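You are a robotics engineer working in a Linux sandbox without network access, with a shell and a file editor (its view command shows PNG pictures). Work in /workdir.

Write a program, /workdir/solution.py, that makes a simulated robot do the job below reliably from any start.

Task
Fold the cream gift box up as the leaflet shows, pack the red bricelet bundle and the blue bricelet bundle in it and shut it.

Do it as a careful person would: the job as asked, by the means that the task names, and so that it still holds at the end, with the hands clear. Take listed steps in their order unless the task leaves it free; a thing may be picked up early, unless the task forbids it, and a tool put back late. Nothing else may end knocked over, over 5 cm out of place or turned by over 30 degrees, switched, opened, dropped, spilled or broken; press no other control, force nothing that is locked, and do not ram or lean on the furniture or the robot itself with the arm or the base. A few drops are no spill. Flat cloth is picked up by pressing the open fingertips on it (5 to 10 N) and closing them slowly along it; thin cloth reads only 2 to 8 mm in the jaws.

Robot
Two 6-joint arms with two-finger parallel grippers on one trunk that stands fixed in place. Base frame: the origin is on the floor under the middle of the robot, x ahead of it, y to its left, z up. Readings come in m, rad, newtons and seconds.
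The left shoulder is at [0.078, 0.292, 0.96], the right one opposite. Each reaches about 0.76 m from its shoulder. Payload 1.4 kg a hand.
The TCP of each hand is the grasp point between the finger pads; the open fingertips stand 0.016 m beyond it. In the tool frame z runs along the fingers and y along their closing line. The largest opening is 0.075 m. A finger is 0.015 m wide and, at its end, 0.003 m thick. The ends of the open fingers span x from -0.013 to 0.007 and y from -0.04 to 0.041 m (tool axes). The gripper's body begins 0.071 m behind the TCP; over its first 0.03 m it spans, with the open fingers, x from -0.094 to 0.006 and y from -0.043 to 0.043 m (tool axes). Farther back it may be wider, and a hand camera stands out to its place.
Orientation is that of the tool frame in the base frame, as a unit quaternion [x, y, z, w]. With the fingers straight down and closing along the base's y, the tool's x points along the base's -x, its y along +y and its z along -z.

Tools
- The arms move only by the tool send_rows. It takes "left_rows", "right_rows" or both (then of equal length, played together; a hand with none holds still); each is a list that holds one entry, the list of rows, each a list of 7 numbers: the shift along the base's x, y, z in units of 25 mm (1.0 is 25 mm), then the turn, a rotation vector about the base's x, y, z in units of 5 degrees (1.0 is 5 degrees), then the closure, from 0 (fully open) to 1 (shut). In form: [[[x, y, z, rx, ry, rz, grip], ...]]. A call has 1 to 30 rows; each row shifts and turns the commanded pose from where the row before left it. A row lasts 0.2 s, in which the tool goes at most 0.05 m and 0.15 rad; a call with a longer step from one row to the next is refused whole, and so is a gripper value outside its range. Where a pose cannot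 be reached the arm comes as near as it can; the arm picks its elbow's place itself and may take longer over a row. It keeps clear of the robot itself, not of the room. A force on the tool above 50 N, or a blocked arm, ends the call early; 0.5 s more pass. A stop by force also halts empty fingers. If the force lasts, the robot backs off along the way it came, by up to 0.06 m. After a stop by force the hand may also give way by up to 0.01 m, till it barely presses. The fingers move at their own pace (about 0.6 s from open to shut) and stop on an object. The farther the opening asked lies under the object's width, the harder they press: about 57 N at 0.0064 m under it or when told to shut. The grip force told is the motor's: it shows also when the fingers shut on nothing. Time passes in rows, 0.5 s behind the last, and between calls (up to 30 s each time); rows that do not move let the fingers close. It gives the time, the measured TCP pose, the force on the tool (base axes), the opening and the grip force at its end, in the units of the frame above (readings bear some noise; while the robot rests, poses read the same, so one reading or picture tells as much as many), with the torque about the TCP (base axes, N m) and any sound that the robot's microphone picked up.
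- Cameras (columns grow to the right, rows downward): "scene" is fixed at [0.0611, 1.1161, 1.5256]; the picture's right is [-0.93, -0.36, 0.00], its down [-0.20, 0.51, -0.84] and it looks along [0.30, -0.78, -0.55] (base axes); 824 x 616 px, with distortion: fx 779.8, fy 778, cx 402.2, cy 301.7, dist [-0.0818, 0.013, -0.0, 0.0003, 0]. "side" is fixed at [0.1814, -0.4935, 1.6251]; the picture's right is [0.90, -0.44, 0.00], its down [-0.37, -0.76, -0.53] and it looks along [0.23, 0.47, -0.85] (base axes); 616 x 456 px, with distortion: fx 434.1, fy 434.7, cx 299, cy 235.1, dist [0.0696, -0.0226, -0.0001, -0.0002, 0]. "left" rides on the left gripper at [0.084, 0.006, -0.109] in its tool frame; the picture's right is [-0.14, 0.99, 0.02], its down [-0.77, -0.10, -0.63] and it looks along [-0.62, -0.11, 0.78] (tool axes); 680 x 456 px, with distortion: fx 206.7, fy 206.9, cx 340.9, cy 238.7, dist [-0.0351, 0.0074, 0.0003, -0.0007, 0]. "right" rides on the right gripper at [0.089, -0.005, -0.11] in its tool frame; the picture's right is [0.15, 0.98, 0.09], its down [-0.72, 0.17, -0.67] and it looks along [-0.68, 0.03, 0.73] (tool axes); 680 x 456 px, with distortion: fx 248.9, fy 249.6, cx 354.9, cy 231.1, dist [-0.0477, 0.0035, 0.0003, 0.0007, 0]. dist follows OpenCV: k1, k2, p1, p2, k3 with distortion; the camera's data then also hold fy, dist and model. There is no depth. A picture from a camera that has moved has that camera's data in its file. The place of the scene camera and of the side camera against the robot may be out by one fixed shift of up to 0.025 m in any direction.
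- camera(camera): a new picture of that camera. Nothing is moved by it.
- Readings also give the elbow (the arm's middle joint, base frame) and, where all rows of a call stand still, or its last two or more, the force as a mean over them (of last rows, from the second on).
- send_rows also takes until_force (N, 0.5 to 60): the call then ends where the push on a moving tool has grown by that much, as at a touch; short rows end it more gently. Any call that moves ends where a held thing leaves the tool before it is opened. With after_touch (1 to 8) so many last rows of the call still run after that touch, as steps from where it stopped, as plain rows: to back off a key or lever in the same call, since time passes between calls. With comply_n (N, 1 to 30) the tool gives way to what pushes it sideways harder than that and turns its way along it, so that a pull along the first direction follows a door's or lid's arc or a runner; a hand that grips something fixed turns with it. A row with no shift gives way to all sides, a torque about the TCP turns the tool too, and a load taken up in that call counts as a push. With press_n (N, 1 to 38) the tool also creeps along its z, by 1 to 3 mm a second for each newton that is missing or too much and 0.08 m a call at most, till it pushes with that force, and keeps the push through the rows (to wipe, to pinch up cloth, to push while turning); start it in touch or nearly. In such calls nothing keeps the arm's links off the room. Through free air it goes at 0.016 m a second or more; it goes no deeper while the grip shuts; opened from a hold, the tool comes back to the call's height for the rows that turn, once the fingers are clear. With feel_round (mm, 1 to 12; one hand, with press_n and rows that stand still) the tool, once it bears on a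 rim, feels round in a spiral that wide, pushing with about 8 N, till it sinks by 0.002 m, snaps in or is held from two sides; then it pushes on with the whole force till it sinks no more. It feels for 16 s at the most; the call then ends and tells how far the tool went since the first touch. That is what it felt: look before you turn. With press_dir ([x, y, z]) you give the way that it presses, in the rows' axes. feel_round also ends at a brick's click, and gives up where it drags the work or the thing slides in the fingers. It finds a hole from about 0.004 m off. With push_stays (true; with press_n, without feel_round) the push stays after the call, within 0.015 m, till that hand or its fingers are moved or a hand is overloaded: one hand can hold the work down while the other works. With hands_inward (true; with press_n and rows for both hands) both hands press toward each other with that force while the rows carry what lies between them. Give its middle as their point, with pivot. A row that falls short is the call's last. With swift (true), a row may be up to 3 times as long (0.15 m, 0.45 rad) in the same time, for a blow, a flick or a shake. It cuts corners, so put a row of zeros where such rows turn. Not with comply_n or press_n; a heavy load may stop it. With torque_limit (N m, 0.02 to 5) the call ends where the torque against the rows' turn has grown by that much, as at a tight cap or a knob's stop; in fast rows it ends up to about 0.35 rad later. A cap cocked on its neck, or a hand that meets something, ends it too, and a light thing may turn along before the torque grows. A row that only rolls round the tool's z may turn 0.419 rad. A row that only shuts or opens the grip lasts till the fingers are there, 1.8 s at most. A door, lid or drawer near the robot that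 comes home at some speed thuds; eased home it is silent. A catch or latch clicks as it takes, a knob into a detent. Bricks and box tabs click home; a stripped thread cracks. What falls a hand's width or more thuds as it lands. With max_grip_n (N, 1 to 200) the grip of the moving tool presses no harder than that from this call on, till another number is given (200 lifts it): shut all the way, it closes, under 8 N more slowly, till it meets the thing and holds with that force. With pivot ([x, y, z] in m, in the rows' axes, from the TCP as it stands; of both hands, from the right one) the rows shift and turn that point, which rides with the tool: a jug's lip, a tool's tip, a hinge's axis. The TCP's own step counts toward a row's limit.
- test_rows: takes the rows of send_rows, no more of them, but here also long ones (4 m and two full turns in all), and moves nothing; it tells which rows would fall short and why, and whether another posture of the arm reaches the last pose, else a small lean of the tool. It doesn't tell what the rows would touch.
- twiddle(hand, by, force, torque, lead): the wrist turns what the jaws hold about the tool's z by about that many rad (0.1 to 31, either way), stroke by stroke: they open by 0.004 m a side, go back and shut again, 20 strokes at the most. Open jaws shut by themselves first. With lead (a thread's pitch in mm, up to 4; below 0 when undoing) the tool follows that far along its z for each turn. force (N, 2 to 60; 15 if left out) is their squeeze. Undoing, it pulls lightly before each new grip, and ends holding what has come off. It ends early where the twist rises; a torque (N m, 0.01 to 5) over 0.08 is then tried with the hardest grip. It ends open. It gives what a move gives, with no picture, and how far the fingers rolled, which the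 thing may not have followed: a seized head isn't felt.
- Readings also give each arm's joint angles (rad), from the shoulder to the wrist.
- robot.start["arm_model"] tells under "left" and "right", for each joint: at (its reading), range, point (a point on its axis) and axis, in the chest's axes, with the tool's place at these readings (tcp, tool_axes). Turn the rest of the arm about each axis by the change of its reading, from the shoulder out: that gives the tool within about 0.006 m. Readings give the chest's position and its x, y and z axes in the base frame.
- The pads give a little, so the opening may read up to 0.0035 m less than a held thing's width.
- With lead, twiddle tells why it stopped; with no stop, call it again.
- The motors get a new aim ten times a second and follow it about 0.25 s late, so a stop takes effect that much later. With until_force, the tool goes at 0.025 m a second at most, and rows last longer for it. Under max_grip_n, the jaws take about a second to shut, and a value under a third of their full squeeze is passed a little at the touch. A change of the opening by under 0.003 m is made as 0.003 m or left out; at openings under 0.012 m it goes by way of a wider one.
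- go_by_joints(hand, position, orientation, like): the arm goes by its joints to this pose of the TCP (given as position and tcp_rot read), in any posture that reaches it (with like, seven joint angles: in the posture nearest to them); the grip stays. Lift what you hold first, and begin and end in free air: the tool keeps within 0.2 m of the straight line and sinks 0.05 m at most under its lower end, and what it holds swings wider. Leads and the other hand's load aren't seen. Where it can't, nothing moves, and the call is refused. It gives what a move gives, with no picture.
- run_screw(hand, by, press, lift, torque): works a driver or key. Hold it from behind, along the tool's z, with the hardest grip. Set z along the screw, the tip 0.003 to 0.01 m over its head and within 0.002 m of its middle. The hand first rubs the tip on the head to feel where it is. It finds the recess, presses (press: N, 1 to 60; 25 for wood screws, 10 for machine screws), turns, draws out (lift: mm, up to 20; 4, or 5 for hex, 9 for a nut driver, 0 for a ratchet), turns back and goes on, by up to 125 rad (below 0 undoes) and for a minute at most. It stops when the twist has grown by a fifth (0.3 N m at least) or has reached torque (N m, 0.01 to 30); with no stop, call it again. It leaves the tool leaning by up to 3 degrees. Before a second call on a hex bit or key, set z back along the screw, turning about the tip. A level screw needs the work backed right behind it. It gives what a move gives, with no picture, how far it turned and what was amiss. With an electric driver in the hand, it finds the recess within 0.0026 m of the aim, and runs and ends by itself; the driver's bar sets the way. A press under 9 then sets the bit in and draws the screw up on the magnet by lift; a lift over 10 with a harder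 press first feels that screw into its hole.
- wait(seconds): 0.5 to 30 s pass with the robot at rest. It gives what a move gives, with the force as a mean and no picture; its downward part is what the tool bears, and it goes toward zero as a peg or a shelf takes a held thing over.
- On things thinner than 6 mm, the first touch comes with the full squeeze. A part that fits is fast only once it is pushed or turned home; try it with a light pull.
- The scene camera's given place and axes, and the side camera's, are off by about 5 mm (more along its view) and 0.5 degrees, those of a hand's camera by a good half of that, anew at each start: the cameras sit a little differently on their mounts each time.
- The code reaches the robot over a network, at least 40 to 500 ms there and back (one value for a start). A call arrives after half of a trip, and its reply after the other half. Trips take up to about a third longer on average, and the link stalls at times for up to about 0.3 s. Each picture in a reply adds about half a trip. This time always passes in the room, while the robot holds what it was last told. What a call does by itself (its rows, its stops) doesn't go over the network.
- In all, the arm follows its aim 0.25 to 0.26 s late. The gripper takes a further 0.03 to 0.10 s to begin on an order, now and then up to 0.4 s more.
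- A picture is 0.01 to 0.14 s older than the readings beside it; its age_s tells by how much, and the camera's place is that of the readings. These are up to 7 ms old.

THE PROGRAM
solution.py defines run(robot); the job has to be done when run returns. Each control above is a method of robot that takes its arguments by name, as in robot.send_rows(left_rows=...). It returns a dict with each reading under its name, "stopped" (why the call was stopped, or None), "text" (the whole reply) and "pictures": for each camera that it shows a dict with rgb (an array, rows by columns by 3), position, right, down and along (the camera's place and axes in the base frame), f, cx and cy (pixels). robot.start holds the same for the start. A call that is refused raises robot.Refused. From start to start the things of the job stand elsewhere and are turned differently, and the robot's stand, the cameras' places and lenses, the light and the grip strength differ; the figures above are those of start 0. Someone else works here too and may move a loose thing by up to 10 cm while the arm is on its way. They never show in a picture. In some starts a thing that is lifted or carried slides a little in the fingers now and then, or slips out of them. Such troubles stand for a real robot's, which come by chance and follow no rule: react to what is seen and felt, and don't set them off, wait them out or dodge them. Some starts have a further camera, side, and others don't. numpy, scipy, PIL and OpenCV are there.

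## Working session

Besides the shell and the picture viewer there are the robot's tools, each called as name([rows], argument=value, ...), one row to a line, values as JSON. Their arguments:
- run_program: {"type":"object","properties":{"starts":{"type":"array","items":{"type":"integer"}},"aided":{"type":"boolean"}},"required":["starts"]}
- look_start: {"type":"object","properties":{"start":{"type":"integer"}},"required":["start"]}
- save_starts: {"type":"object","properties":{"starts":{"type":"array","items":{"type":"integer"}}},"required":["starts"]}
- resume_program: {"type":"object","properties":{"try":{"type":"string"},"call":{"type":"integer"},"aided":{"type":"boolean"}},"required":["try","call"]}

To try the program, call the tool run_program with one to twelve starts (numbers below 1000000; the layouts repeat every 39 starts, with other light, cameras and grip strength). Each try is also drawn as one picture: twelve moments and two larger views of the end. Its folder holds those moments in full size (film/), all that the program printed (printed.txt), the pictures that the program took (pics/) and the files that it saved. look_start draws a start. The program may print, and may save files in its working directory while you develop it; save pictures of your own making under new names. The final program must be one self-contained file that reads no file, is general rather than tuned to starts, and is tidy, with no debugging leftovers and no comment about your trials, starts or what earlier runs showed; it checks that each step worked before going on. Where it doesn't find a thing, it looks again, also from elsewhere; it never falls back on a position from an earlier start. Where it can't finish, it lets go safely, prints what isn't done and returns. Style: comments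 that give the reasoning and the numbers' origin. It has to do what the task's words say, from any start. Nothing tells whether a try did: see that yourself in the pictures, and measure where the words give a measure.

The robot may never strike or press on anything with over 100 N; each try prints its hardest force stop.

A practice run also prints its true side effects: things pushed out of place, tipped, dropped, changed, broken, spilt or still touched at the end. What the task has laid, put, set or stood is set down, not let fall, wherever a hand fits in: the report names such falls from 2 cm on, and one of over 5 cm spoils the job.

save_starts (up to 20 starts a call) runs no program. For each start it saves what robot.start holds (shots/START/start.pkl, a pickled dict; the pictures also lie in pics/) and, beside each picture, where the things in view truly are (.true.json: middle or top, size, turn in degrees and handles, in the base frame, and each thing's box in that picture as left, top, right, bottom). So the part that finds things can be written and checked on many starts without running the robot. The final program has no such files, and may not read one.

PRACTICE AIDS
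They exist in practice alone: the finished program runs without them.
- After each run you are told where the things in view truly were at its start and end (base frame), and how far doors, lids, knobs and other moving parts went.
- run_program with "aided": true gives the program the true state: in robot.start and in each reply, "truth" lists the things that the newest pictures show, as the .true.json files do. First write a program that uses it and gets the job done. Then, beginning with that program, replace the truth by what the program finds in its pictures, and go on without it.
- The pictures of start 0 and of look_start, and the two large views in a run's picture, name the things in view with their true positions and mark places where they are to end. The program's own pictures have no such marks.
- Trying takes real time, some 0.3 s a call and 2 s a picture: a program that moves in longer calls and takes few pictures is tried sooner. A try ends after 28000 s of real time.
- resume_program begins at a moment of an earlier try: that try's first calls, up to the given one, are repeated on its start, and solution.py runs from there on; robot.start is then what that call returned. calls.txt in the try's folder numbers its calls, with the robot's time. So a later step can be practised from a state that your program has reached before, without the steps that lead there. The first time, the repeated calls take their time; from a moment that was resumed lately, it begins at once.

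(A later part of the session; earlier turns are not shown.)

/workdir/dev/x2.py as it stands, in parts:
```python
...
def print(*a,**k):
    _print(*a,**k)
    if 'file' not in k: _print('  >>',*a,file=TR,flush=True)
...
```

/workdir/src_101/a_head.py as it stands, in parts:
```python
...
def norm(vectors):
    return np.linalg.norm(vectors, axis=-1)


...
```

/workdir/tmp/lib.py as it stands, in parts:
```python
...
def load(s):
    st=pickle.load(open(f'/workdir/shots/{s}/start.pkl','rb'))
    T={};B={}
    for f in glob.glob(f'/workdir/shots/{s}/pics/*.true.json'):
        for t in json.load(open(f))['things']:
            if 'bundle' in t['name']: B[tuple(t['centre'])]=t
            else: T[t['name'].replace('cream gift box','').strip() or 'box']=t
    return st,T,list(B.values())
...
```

```bash
cd /workdir && cat > tmp/mv.py <<'E'
# when did things move without being held
import pickle,numpy as np,glob,sys
for d in sorted(x for p in sys.argv[1:] for x in glob.glob(f'/workdir/runs/{p}*')):
    L=pickle.load(open(d+'/log.pkl','rb')); K=[]; out=[]; H={}
    for n,(nm,kw,r) in enumerate(L):
        H.update({h:(np.array(r[h+'_position']),r[h+'_gripper_width']) for h in('left','right') if h+'_position' in r})
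        for t in r.get('truth',[]):
            if 'bundle' not in t['name']: continue
            c=np.array(t['centre']); k=min(K,key=lambda k:np.linalg.norm(k[0]-c),default=None)
            if k is None or len(K)<2 and np.linalg.norm(k[0]-c)>.2: K.append([c,False]); continue
            dist,w=min((np.linalg.norm(p-c),w) for p,w in H.values())
            if np.linalg.norm(k[0]-c)>.008 and dist>.03 and not k[1]: out.append(f'#{n} {np.round((c-k[0])[:2]*1e3)} hand {dist*1e3:.0f}')
            k[:]=c,dist<.03
    print(d.split('/')[-1],*out,end=' | ')
E
python3 tmp/mv.py 090 092 094 098 101
```

```text
090_start19 #75 [-55.  18.] hand 100 #77 [-13.   4.] hand 84 | 090_start24 #77 [18. 73.] hand 79 | 090_start3 #77 [56. 83.] hand 98 | 090_start37 | 090_start4 | 090_start7 | 092_start24 #641 [-62.  -2.] hand 96 #642 [62.  2.] hand 474 #642 [-62.  -2.] hand 460 #643 [62.  2.] hand 197 #643 [-62.  -2.] hand 184 #644 [62.  2.] hand 197 #644 [-62.  -2.] hand 184 #645 [62.  2.] hand 264 #645 [-62.  -2.] hand 261 #646 [62.  2.] hand 248 #646 [-62.  -2.] hand 250 #647 [62.  2.] hand 248 #647 [-62.  -2.] hand 250 #648 [62.  2.] hand 248 #648 [-62.  -2.] hand 250 #649 [62.  2.] hand 248 #649 [-62.  -2.] hand 250 #650 [62.  2.] hand 248 #650 [-62.  -2.] hand 250 #651 [62.  2.] hand 248 #651 [-62.  -2.] hand 250 #652 [62.  2.] hand 264 #652 [-62.  -2.] hand 261 #653 [62.  2.] hand 131 #653 [-62.  -2.] hand 124 #654 [62.  0.] hand 111 #654 [-62.  -2.] hand 102 #655 [62.  2.] hand 111 #655 [-62.  -2.] hand 103 #656 [62.  2.] hand 136 #656 [-62.  -2.] hand 129 #657 [62.  2.] hand 129 #657 [-62.  -2.] hand 120 #658 [62.  1.] hand 128 #658 [-62.  -1.] hand 120 #659 [62.  1.] hand 128 #659 [-62.  -1.] hand 120 #660 [63.  0.] hand 128 #660 [-61.  -1.] hand 119 #661 [61.  1.] hand 128 #661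 [-61.  -1.] hand 119 #662 [61.  1.] hand 125 #662 [-61.  -1.] hand 118 #663 [61.  1.] hand 124 #663 [-61.  -1.] hand 117 #664 [61.  1.] hand 107 #664 [-61.  -1.] hand 104 #665 [61.  1.] hand 107 #665 [-61.  -1.] hand 103 #666 [61.  1.] hand 107 #666 [-61.  -1.] hand 103 #667 [61.  1.] hand 107 #667 [-61.  -1.] hand 103 #668 [61.  1.] hand 107 #668 [-61.  -1.] hand 103 #669 [61.  1.] hand 107 #669 [-61.  -1.] hand 103 #670 [61.  1.] hand 107 #670 [-61.  -1.] hand 103 #671 [61.  1.] hand 107 #671 [-61.  -1.] hand 103 #672 [61.  1.] hand 107 #672 [-61.  -1.] hand 103 #673 [61.  1.] hand 106 #673 [-61.  -1.] hand 103 #674 [61.  1.] hand 106 #674 [-61.  -1.] hand 102 #675 [61.  1.] hand 107 #675 [-61.  -1.] hand 98 #676 [61.  1.] hand 105 #676 [-61.  -1.] hand 95 #677 [61.  1.] hand 103 #677 [-61.  -1.] hand 93 #678 [61.  1.] hand 100 #678 [-61.  -1.] hand 90 #679 [61.  1.] hand 101 #679 [-61.  -1.] hand 89 #680 [61.  1.] hand 83 #680 [-61.  -1.] hand 72 #681 [61.  0.] hand 92 #681 [-61.   0.] hand 82 #682 [61.  0.] hand 92 #682 [-61.   0.] hand 82 #683 [61.  0.] hand 92 #683 [-61.   0.] hand 82 #684 [61.  0.] hand 92 #684 [-61.   0.] hand 82 #685 [61.  0.] hand 264 #685 [-61.   0.] hand 261 #686 [61.  0.] hand 260 #686 [-61.   0.] hand 259 #687 [61.  0.] hand 253 #687 [-61.   0.] hand 253 #688 [61.  0.] hand 253 #688 [-61.   0.] hand 253 #689 [61.  0.] hand 253 #689 [-61.   0.] hand 253 #690 [61.  0.] hand 253 #690 [-61.   0.] hand 253 #691 [61.  0.] hand 253 #691 [-61.   0.] hand 253 #692 [61.  0.] hand 253 #692 [-61.   0.] hand 253 #693 [61.  0.] hand 253 #693 [-61.   0.] hand 253 #694 [61.  0.] hand 248 #694 [-61.   0.] hand 248 #695 [61.  0.] hand 248 #695 [-61.   0.] hand 248 #696 [61.  0.] hand 248 #696 [-61.   0.] hand 248 #697 [61.  0.] hand 248 #697 [-61.   0.] hand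 248 #698 [61.  0.] hand 248 #698 [-61.   0.] hand 248 #699 [61.  0.] hand 248 #699 [-61.   0.] hand 248 #700 [61.  0.] hand 264 #700 [-61.   0.] hand 263 #701 [61.  0.] hand 130 #701 [-61.   0.] hand 124 #702 [61. -2.] hand 112 #702 [-62.  -1.] hand 104 #703 [62.  1.] hand 112 #703 [-62.  -1.] hand 104 #704 [62.  1.] hand 136 #704 [-62.  -1.] hand 129 #705 [62.  1.] hand 130 #705 [-62.  -1.] hand 122 #706 [62.  0.] hand 129 #706 [-61.   0.] hand 122 #707 [61.  0.] hand 129 #707 [-61.   0.] hand 122 #708 [63. -1.] hand 130 #708 [-62.   0.] hand 121 #709 [62.  0.] hand 130 #709 [-62.   0.] hand 121 #710 [62.  0.] hand 124 #710 [-62.   0.] hand 117 #711 [62.  0.] hand 124 #711 [-62.   0.] hand 117 #712 [62.  0.] hand 107 #712 [-62.   0.] hand 104 #713 [62.  0.] hand 107 #713 [-62.   0.] hand 104 #714 [62.  0.] hand 107 #714 [-62.   0.] hand 104 #715 [62.  0.] hand 107 #715 [-62.   0.] hand 104 #716 [62.  0.] hand 107 #716 [-62.   0.] hand 104 #717 [62.  0.] hand 107 #717 [-62.   0.] hand 104 #718 [62.  0.] hand 107 #718 [-62.   0.] hand 104 #719 [62.  0.] hand 107 #719 [-62.   0.] hand 104 #720 [62.  0.] hand 107 #720 [-62.   0.] hand 104 #721 [62.  0.] hand 107 #721 [-62.   0.] hand 104 #722 [62.  0.] hand 107 #722 [-62.   0.] hand 101 #723 [62.  0.] hand 107 #723 [-62.   0.] hand 99 #724 [62.  0.] hand 105 #724 [-62.   0.] hand 96 #725 [62.  0.] hand 104 #725 [-62.   0.] hand 95 #726 [62.  0.] hand 100 #726 [-62.   0.] hand 91 #727 [62.  0.] hand 101 #727 [-62.   0.] hand 90 #728 [62.  0.] hand 85 #728 [-62.   0.] hand 74 #729 [62.  0.] hand 94 #729 [-62.   0.] hand 84 #730 [62.  0.] hand 94 #730 [-62.   0.] hand 84 #731 [62.  0.] hand 94 #731 [-62.   0.] hand 84 #732 [62.  0.] hand 94 #732 [-62.   0.] hand 83 #733 [62.  0.] hand 94 #733 [-62.   0.] hand 83 #734 [62.  0.]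 hand 94 #734 [-62.   0.] hand 83 #735 [62.  0.] hand 262 #735 [-62.   0.] hand 258 #736 [62.  0.] hand 263 #736 [-62.   0.] hand 261 #737 [62.  0.] hand 252 #737 [-62.   0.] hand 251 #738 [62.  0.] hand 251 #738 [-62.   0.] hand 251 #739 [62.  0.] hand 251 #739 [-62.   0.] hand 251 #740 [62.  0.] hand 251 #740 [-62.   0.] hand 251 #741 [62.  0.] hand 251 #741 [-62.   0.] hand 251 #742 [62.  0.] hand 251 #742 [-62.   0.] hand 251 #743 [62.  0.] hand 251 #743 [-62.   0.] hand 251 #744 [62.  0.] hand 248 #744 [-62.   0.] hand 249 #745 [62.  0.] hand 248 #745 [-62.   0.] hand 249 #746 [62.  0.] hand 248 #746 [-62.   0.] hand 249 #747 [62.  0.] hand 248 #747 [-62.   0.] hand 249 #748 [62.  0.] hand 248 #748 [-62.   0.] hand 249 #749 [62.  0.] hand 248 #749 [-62.   0.] hand 249 #750 [62.  0.] hand 248 #750 [-62.   0.] hand 249 #751 [62.  0.] hand 261 #751 [-62.   0.] hand 259 #752 [62.  0.] hand 130 #752 [-62.   0.] hand 122 #753 [62. -2.] hand 112 #753 [-62.   0.] hand 102 #754 [62.  0.] hand 113 #754 [-62.   0.] hand 103 #755 [62.  0.] hand 134 #755 [-62.   0.] hand 126 #756 [62.  0.] hand 129 #756 [-62.   0.] hand 119 #757 [62.  0.] hand 129 #757 [-62.   0.] hand 119 #758 [62.  0.] hand 129 #758 [-62.   0.] hand 120 #759 [62. -1.] hand 128 #759 [-61.   1.] hand 119 #760 [61. -1.] hand 128 #760 [-61.   1.] hand 119 #761 [61. -1.] hand 124 #761 [-61.   1.] hand 117 #762 [61. -1.] hand 124 #762 [-61.   1.] hand 117 #763 [61. -1.] hand 106 #763 [-61.   1.] hand 100 #764 [61. -1.] hand 106 #764 [-61.   1.] hand 100 #765 [61. -1.] hand 106 #765 [-61.   1.] hand 100 #766 [61. -1.] hand 106 #766 [-61.   1.] hand 100 #767 [61. -1.] hand 106 #767 [-61.   1.] hand 100 #768 [61. -1.] hand 106 #768 [-61.   1.] hand 100 #769 [61. -1.] hand 106 #769 [-61.   1.] hand 100 #770 [61. -1.] hand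 106 #770 [-61.   1.] hand 100 #771 [61. -1.] hand 106 #771 [-61.   1.] hand 100 #772 [61. -1.] hand 106 #772 [-61.   1.] hand 100 #773 [61. -1.] hand 106 #773 [-61.   1.] hand 100 #774 [61. -1.] hand 106 #774 [-61.   1.] hand 96 #775 [61. -1.] hand 104 #775 [-61.   1.] hand 94 #776 [61. -1.] hand 102 #776 [-61.   1.] hand 92 #777 [61. -1.] hand 102 #777 [-61.   1.] hand 91 #778 [61. -1.] hand 86 #778 [-61.   1.] hand 74 #779 [61. -1.] hand 93 #779 [-61.   1.] hand 81 #780 [61. -1.] hand 93 #780 [-61.   1.] hand 81 #781 [61. -1.] hand 93 #781 [-61.   1.] hand 81 #782 [61. -1.] hand 261 #782 [-61.   1.] hand 257 #783 [61. -1.] hand 260 #783 [-61.   1.] hand 258 #784 [61. -1.] hand 251 #784 [-61.   1.] hand 250 #785 [61. -1.] hand 251 #785 [-61.   1.] hand 250 #786 [61. -1.] hand 251 #786 [-61.   1.] hand 250 #787 [61. -1.] hand 251 #787 [-61.   1.] hand 250 #788 [61. -1.] hand 251 #788 [-61.   1.] hand 250 #789 [61. -1.] hand 251 #789 [-61.   1.] hand 250 #790 [61. -1.] hand 251 #790 [-61.   1.] hand 250 #791 [61. -1.] hand 248 #791 [-61.   1.] hand 247 #792 [61. -1.] hand 248 #792 [-61.   1.] hand 247 #793 [61. -1.] hand 248 #793 [-61.   1.] hand 247 #794 [61. -1.] hand 248 #794 [-61.   1.] hand 247 #795 [61. -1.] hand 248 #795 [-61.   1.] hand 247 #796 [61. -1.] hand 248 #796 [-61.   1.] hand 247 #797 [61. -1.] hand 261 #797 [-61.   1.] hand 260 #798 [61. -1.] hand 130 #798 [-61.   1.] hand 122 #799 [61. -3.] hand 113 #799 [-61.   1.] hand 103 #800 [61. -1.] hand 113 #800 [-61.   1.] hand 103 #801 [61. -1.] hand 134 #801 [-61.   1.] hand 127 #802 [61. -1.] hand 129 #802 [-61.   1.] hand 121 #803 [62. -1.] hand 129 #803 [-62.   1.] hand 121 #804 [62. -1.] hand 129 #804 [-62.   1.] hand 121 #805 [62. -2.] hand 129 #805 [-61.   1.] hand 120 #806 [61. -1.] hand 129 #806 [-61.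   1.] hand 120 #807 [61. -1.] hand 124 #807 [-61.   1.] hand 116 #808 [61. -1.] hand 123 #808 [-61.   1.] hand 116 #809 [61. -1.] hand 105 #809 [-61.   1.] hand 101 #810 [61. -1.] hand 104 #810 [-61.   1.] hand 101 #811 [61. -1.] hand 104 #811 [-61.   1.] hand 101 #812 [61. -1.] hand 104 #812 [-61.   1.] hand 101 #813 [61. -1.] hand 104 #813 [-61.   1.] hand 101 #814 [61. -1.] hand 104 #814 [-61.   1.] hand 101 #815 [61. -1.] hand 104 #815 [-61.   1.] hand 101 #816 [61. -1.] hand 104 #816 [-61.   1.] hand 101 #817 [61. -1.] hand 104 #817 [-61.   1.] hand 101 #818 [61. -1.] hand 104 #818 [-61.   1.] hand 101 #819 [61. -1.] hand 104 #819 [-61.   1.] hand 100 #820 [61. -1.] hand 104 #820 [-61.   1.] hand 98 #821 [61. -1.] hand 104 #821 [-61.   1.] hand 94 #822 [61. -1.] hand 102 #822 [-61.   1.] hand 92 #823 [61. -1.] hand 102 #823 [-61.   1.] hand 91 #824 [61. -1.] hand 85 #824 [-61.   1.] hand 74 #825 [61. -2.] hand 91 #825 [-61.   2.] hand 80 #826 [61. -2.] hand 91 #826 [-61.   2.] hand 80 #827 [61. -2.] hand 91 #827 [-61.   2.] hand 80 #828 [61. -2.] hand 258 #828 [-61.   2.] hand 254 #829 [61. -2.] hand 262 #829 [-61.   2.] hand 260 #830 [61. -2.] hand 250 #830 [-61.   2.] hand 249 #831 [61. -2.] hand 250 #831 [-61.   2.] hand 249 #832 [61. -2.] hand 250 #832 [-61.   2.] hand 249 #833 [61. -2.] hand 250 #833 [-61.   2.] hand 249 #834 [61. -2.] hand 250 #834 [-61.   2.] hand 249 #835 [61. -2.] hand 250 #835 [-61.   2.] hand 249 | 092_start3 #952 [60.  6.] hand 94 #953 [-60.  -6.] hand 187 #953 [60.  6.] hand 183 #954 [-60.  -6.] hand 187 #954 [60.  6.] hand 183 #955 [-60.  -6.] hand 256 #955 [60.  6.] hand 260 #956 [-60.  -6.] hand 247 #956 [60.  6.] hand 243 #957 [-60.  -6.] hand 247 #957 [60.  6.] hand 244 #958 [-60.  -6.] hand 247 #958 [60.  6.] hand 244 #959 [-60.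  -6.] hand 247 #959 [60.  6.] hand 244 #960 [-60.  -6.] hand 247 #960 [60.  6.] hand 244 #961 [-60.  -6.] hand 256 #961 [60.  6.] hand 260 #962 [-60.  -6.] hand 120 #962 [60.  6.] hand 128 #963 [-60.  -6.] hand 101 #963 [60.  5.] hand 111 #964 [-60.  -5.] hand 101 #964 [60.  5.] hand 111 #965 [-60.  -5.] hand 121 #965 [60.  5.] hand 129 #966 [-60.  -5.] hand 114 #966 [60.  5.] hand 122 #967 [-60.  -5.] hand 113 #967 [60.  5.] hand 122 #968 [-60.  -5.] hand 113 #968 [60.  5.] hand 122 #969 [-57. -10.] hand 109 #969 [59.  4.] hand 118 #970 [-59.  -4.] hand 109 #970 [59.  4.] hand 118 #971 [-59.  -4.] hand 109 #971 [59.  4.] hand 118 #972 [-59.  -4.] hand 128 #972 [59.  4.] hand 135 #973 [-59.  -4.] hand 101 #973 [59.  4.] hand 102 #974 [-59.  -4.] hand 101 #974 [59.  4.] hand 101 #975 [-59.  -4.] hand 102 #975 [59.  4.] hand 103 #976 [-59.  -4.] hand 103 #976 [59.  4.] hand 103 #977 [-59.  -4.] hand 103 #977 [59.  4.] hand 103 #978 [-59.  -4.] hand 103 #978 [59.  4.] hand 103 #979 [-59.  -4.] hand 103 #979 [59.  4.] hand 103 #980 [-59.  -4.] hand 103 #980 [59.  4.] hand 103 #981 [-59.  -4.] hand 103 #981 [59.  4.] hand 103 #982 [-59.  -4.] hand 102 #982 [59.  4.] hand 103 #983 [-59.  -4.] hand 102 #983 [59.  4.] hand 103 #984 [-59.  -3.] hand 101 #984 [59.  4.] hand 102 #985 [-59.  -4.] hand 101 #985 [59.  4.] hand 102 #986 [-59.  -4.] hand 101 #986 [59.  4.] hand 102 #987 [-59.  -4.] hand 100 #987 [59.  4.] hand 102 #988 [-59.  -4.] hand 96 #988 [59.  4.] hand 102 #989 [-59.  -4.] hand 93 #989 [59.  4.] hand 101 #990 [-59.  -4.] hand 89 #990 [59.  4.] hand 98 #991 [-59.  -4.] hand 86 #991 [59.  4.] hand 95 #992 [-59.  -3.] hand 85 #992 [59.  4.] hand 94 #993 [-59.  -4.] hand 88 #993 [60.  4.] hand 98 #994 [-60.  -4.] hand 79 #994 [60.  4.] hand 90 #995 [-60.  -4.] hand 79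 #995 [60.  4.] hand 90 #996 [-60.  -4.] hand 77 #996 [60.  4.] hand 88 #997 [-60.  -4.] hand 76 #997 [60.  4.] hand 88 #998 [-60.  -4.] hand 76 #998 [60.  4.] hand 88 #999 [-60.  -4.] hand 256 #999 [60.  4.] hand 260 #1000 [-60.  -4.] hand 256 #1000 [60.  4.] hand 259 #1001 [-60.  -4.] hand 252 #1001 [60.  4.] hand 251 #1002 [-60.  -4.] hand 252 #1002 [60.  4.] hand 251 #1003 [-60.  -4.] hand 252 #1003 [60.  4.] hand 251 #1004 [-60.  -4.] hand 252 | 092_start37 #723 [-69. -49.] hand 107 #760 [69.  1.] hand 95 #761 [-69.  -1.] hand 187 #761 [69.  1.] hand 185 #762 [-69.  -1.] hand 187 #762 [69.  1.] hand 185 #763 [-69.  -1.] hand 258 #763 [69.  1.] hand 259 #764 [-69.  -1.] hand 246 #764 [69.  1.] hand 246 #765 [-69.  -1.] hand 246 #765 [69.  1.] hand 246 #766 [-69.  -1.] hand 246 #766 [69.  1.] hand 246 #767 [-69.  -1.] hand 246 #767 [69.  1.] hand 246 #768 [-69.  -1.] hand 246 #768 [69.  1.] hand 246 #769 [-69.  -1.] hand 246 #769 [69.  1.] hand 246 #770 [-69.  -1.] hand 258 #770 [69.  1.] hand 259 #771 [-69.  -1.] hand 118 #771 [69.  1.] hand 124 #772 [-69.  -4.] hand 95 #772 [69.  0.] hand 102 #773 [-69.   0.] hand 95 #773 [69.  0.] hand 103 #774 [-69.   0.] hand 120 #774 [69.  0.] hand 126 #775 [-69.   0.] hand 113 #775 [69.  0.] hand 121 #776 [-69.  -1.] hand 112 #776 [69.  0.] hand 120 #777 [-69.   0.] hand 116 #777 [69.  0.] hand 129 #778 [-68. -17.] hand 102 #778 [70. -1.] hand 117 #779 [-69.   1.] hand 102 #779 [69. -1.] hand 117 #780 [-64.  -1.] hand 98 #780 [69. -4.] hand 114 #781 [-71.  -3.] hand 126 #781 [70. -3.] hand 139 #782 [-70.   3.] hand 121 #782 [70. -3.] hand 130 #783 [-65.  30.] hand 96 #783 [69. -4.] hand 110 #784 [-69.   5.] hand 95 #784 [69. -5.] hand 110 #785 [-70.   5.] hand 96 #785 [70. -5.] hand 110 #786 [-70.   5.] hand 96 #786 [70. -5.] hand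 110 #787 [-70.   5.] hand 96 #787 [70. -5.] hand 110 #788 [-70.   5.] hand 96 #788 [70. -5.] hand 110 #789 [-70.   5.] hand 96 #789 [70. -5.] hand 110 #790 [-69.   4.] hand 97 #790 [70. -4.] hand 110 #791 [-69.   3.] hand 97 #791 [70. -3.] hand 111 #792 [-70.   3.] hand 98 #792 [69. -3.] hand 110 #793 [-69.   4.] hand 97 #793 [69. -4.] hand 110 #794 [-69.   4.] hand 97 #794 [69. -4.] hand 110 #795 [-69.   4.] hand 97 #795 [69. -4.] hand 110 #796 [-69.   4.] hand 96 #796 [69. -4.] hand 110 #797 [-69.   4.] hand 96 #797 [69. -3.] hand 109 #798 [-69.   3.] hand 96 #798 [69. -3.] hand 108 #799 [-69.   3.] hand 94 #799 [69. -3.] hand 106 #800 [-69.   4.] hand 91 #800 [69. -4.] hand 102 #801 [-70.   4.] hand 88 #801 [70. -4.] hand 99 #802 [-69.   4.] hand 86 #802 [69. -4.] hand 97 #803 [-69.   4.] hand 84 #803 [69. -4.] hand 96 #804 [-70.   4.] hand 83 #804 [70. -4.] hand 95 #805 [-70.   2.] hand 77 #805 [70. -4.] hand 91 #806 [-70.   4.] hand 77 #806 [70. -4.] hand 91 #807 [-71.   3.] hand 75 #807 [70. -4.] hand 89 #808 [-70.   2.] hand 72 #808 [69. -4.] hand 87 #809 [-69.   4.] hand 72 #809 [69. -4.] hand 87 #810 [-69.   4.] hand 72 #810 [69. -4.] hand 87 #811 [-69.   4.] hand 24< truncated 25782 characters >65. 10.] hand 91 #565 [-65. -10.] hand 75 #565 [65. 10.] hand 85 #566 [-65. -10.] hand 75 #566 [65. 10.] hand 85 #567 [-65. -10.] hand 75 #567 [65. 10.] hand 85 #568 [-65. -10.] hand 233 #568 [65. 10.] hand 237 #569 [-65. -10.] hand 249 #569 [65. 10.] hand 253 #570 [-65. -10.] hand 248 #570 [65. 10.] hand 243 #571 [-65. -10.] hand 248 #571 [65. 10.] hand 243 #572 [-65. -10.] hand 248 #572 [65. 10.] hand 243 #573 [-65. -10.] hand 248 #573 [65. 10.] hand 243 #574 [-65. -10.] hand 248 #574 [65. 10.] hand 243 #575 [-65. -10.] hand 249 #575 [65. 10.] hand 255 #576 [-65. -10.]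 hand 440 #576 [65. 10.] hand 462 | 101_start15 #599 [76. -5.] hand 93 #600 [-76.   5.] hand 189 #600 [76. -5.] hand 186 #601 [-76.   5.] hand 189 #601 [76. -5.] hand 186 #602 [-76.   5.] hand 262 #602 [76. -5.] hand 257 #603 [-76.   5.] hand 248 #603 [76. -5.] hand 253 #604 [-76.   5.] hand 248 #604 [76. -5.] hand 253 #605 [-76.   5.] hand 248 #605 [76. -5.] hand 253 #606 [-76.   5.] hand 248 #606 [76. -5.] hand 253 #607 [-76.   5.] hand 248 #607 [76. -5.] hand 253 #608 [-76.   5.] hand 248 #608 [76. -5.] hand 253 #609 [-76.   5.] hand 261 #609 [76. -5.] hand 257 #610 [-76.   5.] hand 124 #610 [76. -5.] hand 124 #611 [-76.   2.] hand 101 #611 [76. -5.] hand 102 #612 [-76.   5.] hand 101 #612 [76. -6.] hand 101 #613 [-76.   6.] hand 131 #613 [76. -6.] hand 130 #614 [-76.   6.] hand 126 #614 [76. -6.] hand 125 #615 [-76.   6.] hand 120 #615 [76. -6.] hand 119 #616 [-76.   6.] hand 120 #616 [76. -6.] hand 119 #617 [-76.   6.] hand 120 #617 [76. -6.] hand 119 #618 [-76.   6.] hand 120 #618 [76. -5.] hand 120 #619 [-76.   4.] hand 119 #619 [76. -5.] hand 119 #620 [-76.   5.] hand 119 #620 [76. -5.] hand 119 #621 [-76.   5.] hand 119 #621 [76. -5.] hand 119 #622 [-76.   5.] hand 141 #622 [76. -5.] hand 149 #623 [-75.   5.] hand 105 #623 [75. -5.] hand 116 #624 [-75.   5.] hand 106 #624 [75. -5.] hand 116 #625 [-75.   5.] hand 106 #625 [75. -5.] hand 117 #626 [-75.   5.] hand 107 #626 [75. -5.] hand 117 #627 [-75.   5.] hand 107 #627 [75. -5.] hand 118 #628 [-75.   5.] hand 107 #628 [75. -5.] hand 118 #629 [-75.   5.] hand 107 #629 [75. -5.] hand 118 #630 [-75.   5.] hand 107 #630 [75. -5.] hand 118 #631 [-75.   5.] hand 107 #631 [75. -5.] hand 117 #632 [-75.   5.] hand 107 #632 [75. -5.] hand 118 #633 [-75.   5.] hand 107 #633 [75. -5.] hand 117 #634 [-75.   5.] hand 107 #634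 [75. -5.] hand 115 #635 [-75.   5.] hand 107 #635 [75. -5.] hand 112 #636 [-75.   5.] hand 106 #636 [75. -5.] hand 110 #637 [-75.   5.] hand 103 #637 [75. -5.] hand 107 #638 [-75.   5.] hand 100 #638 [75. -5.] hand 104 #639 [-75.   5.] hand 97 #639 [75. -5.] hand 101 #640 [-75.   6.] hand 95 #640 [75. -6.] hand 98 #641 [-75.   6.] hand 93 #641 [75. -6.] hand 97 #642 [-75.   6.] hand 87 #642 [75. -6.] hand 92 #643 [-75.   6.] hand 83 #643 [75. -6.] hand 88 #644 [-75.   6.] hand 84 #644 [75. -6.] hand 88 #645 [-75.   6.] hand 83 #645 [75. -6.] hand 88 #646 [-75.   6.] hand 81 #646 [75. -6.] hand 86 #647 [-75.   6.] hand 81 #647 [75. -6.] hand 87 #648 [-75.   6.] hand 81 #648 [75. -6.] hand 87 #649 [-75.   6.] hand 259 #649 [75. -6.] hand 260 #650 [-75.   6.] hand 257 #650 [75. -6.] hand 251 #651 [-75.   6.] hand 250 #651 [75. -6.] hand 251 #652 [-75.   6.] hand 249 #652 [75. -6.] hand 251 #653 [-75.   6.] hand 249 #653 [75. -6.] hand 251 #654 [-75.   6.] hand 249 #654 [75. -6.] hand 251 #655 [-75.   6.] hand 249 #655 [75. -6.] hand 251 | 101_start20 #70 [-59. -26.] hand 100 #71 [-13.  -6.] hand 103 #447 [ 9. -6.] hand 184 #503 [35.  4.] hand 172 #692 [-61.   1.] hand 94 #693 [61. -1.] hand 441 #693 [-61.   1.] hand 431 #694 [61. -1.] hand 190 #694 [-61.   1.] hand 182 #695 [61. -1.] hand 190 #695 [-61.   1.] hand 182 #696 [61. -1.] hand 256 #696 [-61.   1.] hand 257 #697 [61. -1.] hand 252 #697 [-61.   1.] hand 249 #698 [61. -1.] hand 251 #698 [-61.   1.] hand 248 #699 [61. -1.] hand 251 #699 [-61.   1.] hand 248 #700 [61. -1.] hand 251 #700 [-61.   1.] hand 248 #701 [61. -1.] hand 251 #701 [-61.   1.] hand 248 #702 [61. -1.] hand 251 #702 [-61.   1.] hand 248 #703 [61. -1.] hand 256 #703 [-61.   1.] hand 257 #704 [61. -1.] hand 119 #704 [-61.   1.] hand 114 #705 [61. -3.]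 hand 104 #705 [-61.   0.] hand 99 #706 [61.  0.] hand 104 #706 [-61.   0.] hand 98 #707 [61.  0.] hand 125 #707 [-61.   0.] hand 122 #708 [61.  0.] hand 120 #708 [-61.   0.] hand 117 #709 [61.  0.] hand 116 #709 [-61.   0.] hand 112 #710 [61.  0.] hand 116 #710 [-61.   0.] hand 112 #711 [61.  0.] hand 116 #711 [-61.   0.] hand 112 #712 [61.  0.] hand 116 #712 [-61.   0.] hand 112 #713 [61.  0.] hand 116 #713 [-61.   0.] hand 112 #714 [61.  0.] hand 116 #714 [-61.  -1.] hand 113 #715 [61.  1.] hand 116 #715 [-61.  -1.] hand 113 #716 [62.  1.] hand 121 #716 [-62.   0.] hand 115 #717 [62.  3.] hand 103 #717 [-62.   0.] hand 94 #718 [62.  0.] hand 103 #718 [-62.   0.] hand 94 #719 [62.  0.] hand 104 #719 [-62.   0.] hand 95 #720 [62.  0.] hand 105 #720 [-62.   0.] hand 96 #721 [62.  0.] hand 105 #721 [-62.   0.] hand 97 #722 [62.  0.] hand 105 #722 [-62.   0.] hand 97 #723 [62.  0.] hand 105 #723 [-62.   0.] hand 96 #724 [62.  0.] hand 105 #724 [-62.   0.] hand 96 #725 [62.  0.] hand 105 #725 [-62.   0.] hand 96 #726 [62.  0.] hand 105 #726 [-62.  -1.] hand 95 #727 [62.  1.] hand 105 #727 [-62.  -1.] hand 95 #728 [62.  1.] hand 104 #728 [-62.  -1.] hand 95 #729 [62.  0.] hand 104 #729 [-62.   0.] hand 95 #730 [62.  0.] hand 104 #730 [-62.   0.] hand 95 #731 [62.  0.] hand 103 #731 [-62.   0.] hand 95 #732 [62.  0.] hand 102 #732 [-62.   0.] hand 95 #733 [62.  0.] hand 100 #733 [-62.   0.] hand 94 #734 [62.  0.] hand 98 #734 [-62.  -1.] hand 92 #735 [62.  1.] hand 95 #735 [-62.  -1.] hand 90 #736 [62.  1.] hand 93 #736 [-62.  -1.] hand 87 #737 [61.  1.] hand 90 #737 [-61.  -1.] hand 85 #738 [61.  1.] hand 91 #738 [-61.  -1.] hand 85 #739 [61.  1.] hand 84 #739 [-62.   0.] hand 76 #740 [62.  0.] hand 84 #740 [-62.   0.] hand 76 #741 [62.  0.] hand 84 #741 [-62.   0.] hand 76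 #742 [62.  0.] hand 83 #742 [-62.   0.] hand 74 #743 [62.  0.] hand 83 #743 [-62.   0.] hand 74 #744 [62.  0.] hand 83 #744 [-62.   0.] hand 75 #745 [62.  0.] hand 249 #745 [-62.   0.] hand 246 #746 [62.  0.] hand 258 #746 [-62.   0.] hand 259 #747 [62.  0.] hand 252 #747 [-62.   0.] hand 248 #748 [62.  0.] hand 252 #748 [-62.   0.] hand 248 #749 [62.  0.] hand 252 #749 [-62.   0.] hand 248 #750 [62.  0.] hand 252 #750 [-62.   0.] hand 248 #751 [62.  0.] hand 252 #751 [-62.   0.] hand 248 | 101_start34 #723 [-61.   5.] hand 97 #724 [61. -5.] hand 202 #724 [-61.   5.] hand 184 #725 [61. -5.] hand 202 #725 [-61.   5.] hand 184 #726 [61. -5.] hand 249 #726 [-61.   5.] hand 250 #727 [61. -5.] hand 249 #727 [-61.   5.] hand 250 #728 [61. -5.] hand 249 #728 [-61.   5.] hand 250 #729 [61. -5.] hand 249 #729 [-61.   5.] hand 250 #730 [61. -5.] hand 249 #730 [-61.   5.] hand 250 #731 [61. -5.] hand 249 #731 [-61.   5.] hand 250 #732 [61. -5.] hand 249 #732 [-61.   5.] hand 250 #733 [61. -5.] hand 264 #733 [-61.   5.] hand 260 #734 [61. -5.] hand 120 #734 [-61.   5.] hand 113 #735 [62. -5.] hand 101 #735 [-62.   5.] hand 92 #736 [62. -5.] hand 101 #736 [-62.   5.] hand 92 #737 [62. -5.] hand 123 #737 [-62.   5.] hand 116 #738 [62. -5.] hand 119 #738 [-62.   5.] hand 111 #739 [62. -5.] hand 109 #739 [-62.   5.] hand 104 #740 [61. -5.] hand 108 #740 [-61.   4.] hand 103 #741 [61. -4.] hand 108 #741 [-61.   4.] hand 103 #742 [61. -4.] hand 108 #742 [-61.   4.] hand 103 #743 [61. -4.] hand 108 #743 [-61.   4.] hand 103 #744 [61. -4.] hand 108 #744 [-61.   4.] hand 103 #745 [61. -4.] hand 108 #745 [-61.   4.] hand 103 #746 [61. -4.] hand 118 #746 [-61.   4.] hand 115 #747 [61. -4.] hand 95 #747 [-61.   4.] hand 96 #748 [61. -4.] hand 95 #748 [-61.   4.] hand 96 #749 [61. -4.] hand 96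 #749 [-61.   4.] hand 96 #750 [61. -4.] hand 96 #750 [-61.   4.] hand 97 #751 [61. -4.] hand 97 #751 [-61.   4.] hand 98 #752 [61. -4.] hand 98 #752 [-61.   5.] hand 98 #753 [61. -5.] hand 98 #753 [-61.   5.] hand 98 #754 [61. -5.] hand 98 #754 [-61.   5.] hand 98 #755 [61. -5.] hand 98 #755 [-61.   5.] hand 98 #756 [62. -5.] hand 98 #756 [-62.   5.] hand 97 #757 [62. -5.] hand 98 #757 [-62.   5.] hand 97 #758 [62. -5.] hand 98 #758 [-62.   5.] hand 97 #759 [62. -5.] hand 98 #759 [-62.   5.] hand 97 #760 [62. -5.] hand 98 #760 [-62.   5.] hand 97 #761 [62. -5.] hand 98 #761 [-62.   5.] hand 97 #762 [62. -5.] hand 98 #762 [-62.   5.] hand 97 #763 [62. -5.] hand 97 #763 [-62.   5.] hand 95 #764 [62. -5.] hand 98 #764 [-62.   5.] hand 93 #765 [62. -5.] hand 96 #765 [-62.   5.] hand 90 #766 [62. -5.] hand 94 #766 [-62.   5.] hand 88 #767 [62. -5.] hand 91 #767 [-62.   5.] hand 85 #768 [61. -5.] hand 88 #768 [-61.   5.] hand 81 #769 [61. -5.] hand 88 #769 [-61.   5.] hand 82 #770 [61. -5.] hand 84 #770 [-61.   5.] hand 76 #771 [61. -5.] hand 84 #771 [-61.   5.] hand 76 #772 [61. -5.] hand 82 #772 [-61.   5.] hand 74 #773 [61. -5.] hand 81 #773 [-61.   5.] hand 74 #774 [61. -5.] hand 82 #774 [-61.   5.] hand 73 #775 [61. -5.] hand 81 #775 [-61.   5.] hand 73 #776 [61. -5.] hand 234 #776 [-61.   5.] hand 230 #777 [61. -5.] hand 260 #777 [-61.   5.] hand 259 #778 [61. -5.] hand 251 #778 [-61.   5.] hand 253 #779 [61. -5.] hand 251 #779 [-61.   5.] hand 253 #780 [61. -5.] hand 251 #780 [-61.   5.] hand 253 #781 [61. -5.] hand 251 #781 [-61.   5.] hand 253 #782 [61. -5.] hand 251 #782 [-61.   5.] hand 253 | 101_start6 #603 [-69.   1.] hand 99 #604 [69. -1.] hand 474 #604 [-69.   1.] hand 460 #605 [69. -1.] hand 197 #605 [-69.   1.] hand 182 #606 [69. -1.] hand 197 #606 [-69.   1.]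 hand 182 #607 [69. -1.] hand 258 #607 [-69.   1.] hand 257 #608 [69. -1.] hand 246 #608 [-69.   1.] hand 246 #609 [69. -1.] hand 246 #609 [-69.   1.] hand 246 #610 [69. -1.] hand 246 #610 [-69.   1.] hand 246 #611 [69. -1.] hand 246 #611 [-69.   1.] hand 246 #612 [69. -1.] hand 246 #612 [-69.   1.] hand 246 #613 [69. -1.] hand 246 #613 [-69.   1.] hand 246 #614 [69. -1.] hand 258 #614 [-69.   1.] hand 257 #615 [69. -1.] hand 123 #615 [-69.   1.] hand 113 #616 [69. -3.] hand 107 #616 [-68.   2.] hand 95 #617 [68. -2.] hand 107 #617 [-68.   2.] hand 94 #618 [68. -2.] hand 130 #618 [-68.   2.] hand 121 #619 [68. -2.] hand 125 #619 [-68.   2.] hand 115 #620 [68. -2.] hand 121 #620 [-68.   1.] hand 111 #621 [68. -1.] hand 121 #621 [-68.   1.] hand 111 #622 [68. -1.] hand 121 #622 [-68.   1.] hand 111 #623 [68. -1.] hand 121 #623 [-68.   1.] hand 111 #624 [68. -1.] hand 121 #624 [-68.   1.] hand 111 #625 [68. -1.] hand 121 #625 [-68.   1.] hand 111 #626 [68. -1.] hand 121 #626 [-68.   1.] hand 111 #627 [68. -1.] hand 146 #627 [-68.   1.] hand 136 #628 [68. -1.] hand 106 #628 [-68.   1.] hand 102 #629 [68. -1.] hand 106 #629 [-68.   1.] hand 102 #630 [68. -1.] hand 107 #630 [-68.   1.] hand 103 #631 [68. -1.] hand 107 #631 [-68.   1.] hand 103 #632 [68. -1.] hand 108 #632 [-68.   1.] hand 104 #633 [68. -1.] hand 108 #633 [-68.   1.] hand 104 #634 [68. -1.] hand 108 #634 [-68.   1.] hand 104 #635 [68. -1.] hand 108 #635 [-68.   1.] hand 104 #636 [68. -1.] hand 107 #636 [-68.   1.] hand 104 #637 [68. -1.] hand 107 #637 [-68.   1.] hand 104 #638 [68. -1.] hand 107 #638 [-68.   1.] hand 104 #639 [68. -1.] hand 107 #639 [-68.   1.] hand 104 #640 [68. -1.] hand 107 #640 [-68.   1.] hand 104 #641 [68. -1.] hand 107 #641 [-68.   1.] hand 104 #642 [68. -1.] hand 107 #642 [-68.   1.] hand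 103 #643 [68. -1.] hand 107 #643 [-68.   1.] hand 100 #644 [68. -1.] hand 105 #644 [-68.   1.] hand 97 #645 [68. -1.] hand 103 #645 [-68.   1.] hand 95 #646 [68. -1.] hand 100 #646 [-68.   1.] hand 92 #647 [68. -1.] hand 97 #647 [-68.   1.] hand 89 #648 [68. -1.] hand 94 #648 [-68.   1.] hand 85 #649 [68. -1.] hand 93 #649 [-69.   0.] hand 83 #650 [69.  0.] hand 92 #650 [-69.   0.] hand 82 #651 [69.  1.] hand 88 #651 [-69.   0.] hand 78 #652 [69.  0.] hand 88 #652 [-69.   0.] hand 78 #653 [69.  0.] hand 87 #653 [-69.   0.] hand 77 #654 [69.  0.] hand 87 #654 [-69.   0.] hand 77 #655 [69.  0.] hand 87 #655 [-69.   0.] hand 77 #656 [69.  0.] hand 256 #656 [-69.   0.] hand 252 #657 [69.  0.] hand 257 #657 [-69.   0.] hand 255 #658 [69.  0.] hand 247 #658 [-69.   0.] hand 248 #659 [69.  0.] hand 247 #659 [-69.   0.] hand 248 #660 [69.  0.] hand 247 #660 [-69.   0.] hand 248 #661 [69.  0.] hand 247 #661 [-69.   0.] hand 248 #662 [69.  0.] hand 247 #662 [-69.   0.] hand 248 | 101_start8 #515 [-66.   6.] hand 94 #516 [66. -6.] hand 196 #516 [-66.   6.] hand 181 #517 [66. -6.] hand 196 #517 [-66.   6.] hand 181 #518 [66. -6.] hand 250 #518 [-66.   6.] hand 245 #519 [66. -6.] hand 250 #519 [-66.   6.] hand 245 #520 [66. -6.] hand 250 #520 [-66.   6.] hand 245 #521 [66. -6.] hand 250 #521 [-66.   6.] hand 245 #522 [66. -6.] hand 250 #522 [-66.   6.] hand 245 #523 [66. -6.] hand 250 #523 [-66.   6.] hand 245 #524 [66. -6.] hand 255 #524 [-66.   6.] hand 261 #525 [66. -6.] hand 119 #525 [-66.   6.] hand 119 #526 [67. -8.] hand 99 #526 [-66.   8.] hand 98 #527 [66. -8.] hand 99 #527 [-66.   8.] hand 98 #528 [66. -8.] hand 121 #528 [-66.   8.] hand 122 #529 [66. -8.] hand 117 #529 [-66.   8.] hand 118 #530 [70. -3.] hand 112 #530 [-66.   5.] hand 113 #531 [67. -6.] hand 112 #531 [-67.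   5.] hand 112 #532 [67. -5.] hand 112 #532 [-67.   5.] hand 112 #533 [67. -5.] hand 112 #533 [-67.   5.] hand 112 #534 [67. -5.] hand 112 #534 [-67.   5.] hand 112 #535 [67. -5.] hand 112 #535 [-67.   5.] hand 112 #536 [67. -5.] hand 112 #536 [-67.   5.] hand 112 #537 [67. -6.] hand 122 #537 [-67.   6.] hand 116 #538 [67. -8.] hand 102 #538 [-67.   5.] hand 90 #539 [67. -6.] hand 102 #539 [-66.   6.] hand 89 #540 [66. -5.] hand 102 #540 [-66.   5.] hand 89 #541 [66. -5.] hand 102 #541 [-66.   5.] hand 90 #542 [66. -5.] hand 103 #542 [-66.   5.] hand 90 #543 [66. -6.] hand 105 #543 [-66.   6.] hand 91 #544 [66. -6.] hand 105 #544 [-66.   6.] hand 91 #545 [66. -6.] hand 104 #545 [-66.   6.] hand 91 #546 [66. -6.] hand 104 #546 [-66.   6.] hand 91 #547 [65. -7.] hand 104 #547 [-66.   7.] hand 92 #548 [66. -7.] hand 104 #548 [-66.   7.] hand 92 #549 [66. -7.] hand 104 #549 [-66.   7.] hand 92 #550 [66. -7.] hand 104 #550 [-66.   8.] hand 91 #551 [66. -8.] hand 104 #551 [-66.   8.] hand 91 #552 [66. -8.] hand 104 #552 [-66.   8.] hand 91 #553 [66. -8.] hand 104 #553 [-66.   8.] hand 91 #554 [66. -8.] hand 102 #554 [-66.   8.] hand 91 #555 [66. -7.] hand 99 #555 [-66.   7.] hand 90 #556 [66. -7.] hand 97 #556 [-66.   8.] hand 89 #557 [66. -8.] hand 95 #557 [-67.   8.] hand 86 #558 [67. -8.] hand 95 #558 [-66.   8.] hand 87 #559 [ 66. -10.] hand 87 #559 [-66.   8.] hand 78 #560 [66. -8.] hand 87 #560 [-66.   8.] hand 78 #561 [66. -8.] hand 87 #561 [-66.   8.] hand 78 #562 [66. -8.] hand 251 #562 [-67.   8.] hand 247 #563 [67. -8.] hand 256 #563 [-67.   8.] hand 258 #564 [67. -8.] hand 253 #564 [-67.   8.] hand 245 #565 [67. -8.] hand 253 #565 [-67.   8.] hand 244 #566 [67. -8.] hand 253 #566 [-67.   8.] hand 244 #567 [67. -8.] hand 253 #567 [-67.   8.] hand 244 #568 [67. -8.]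 hand 253 | 
```

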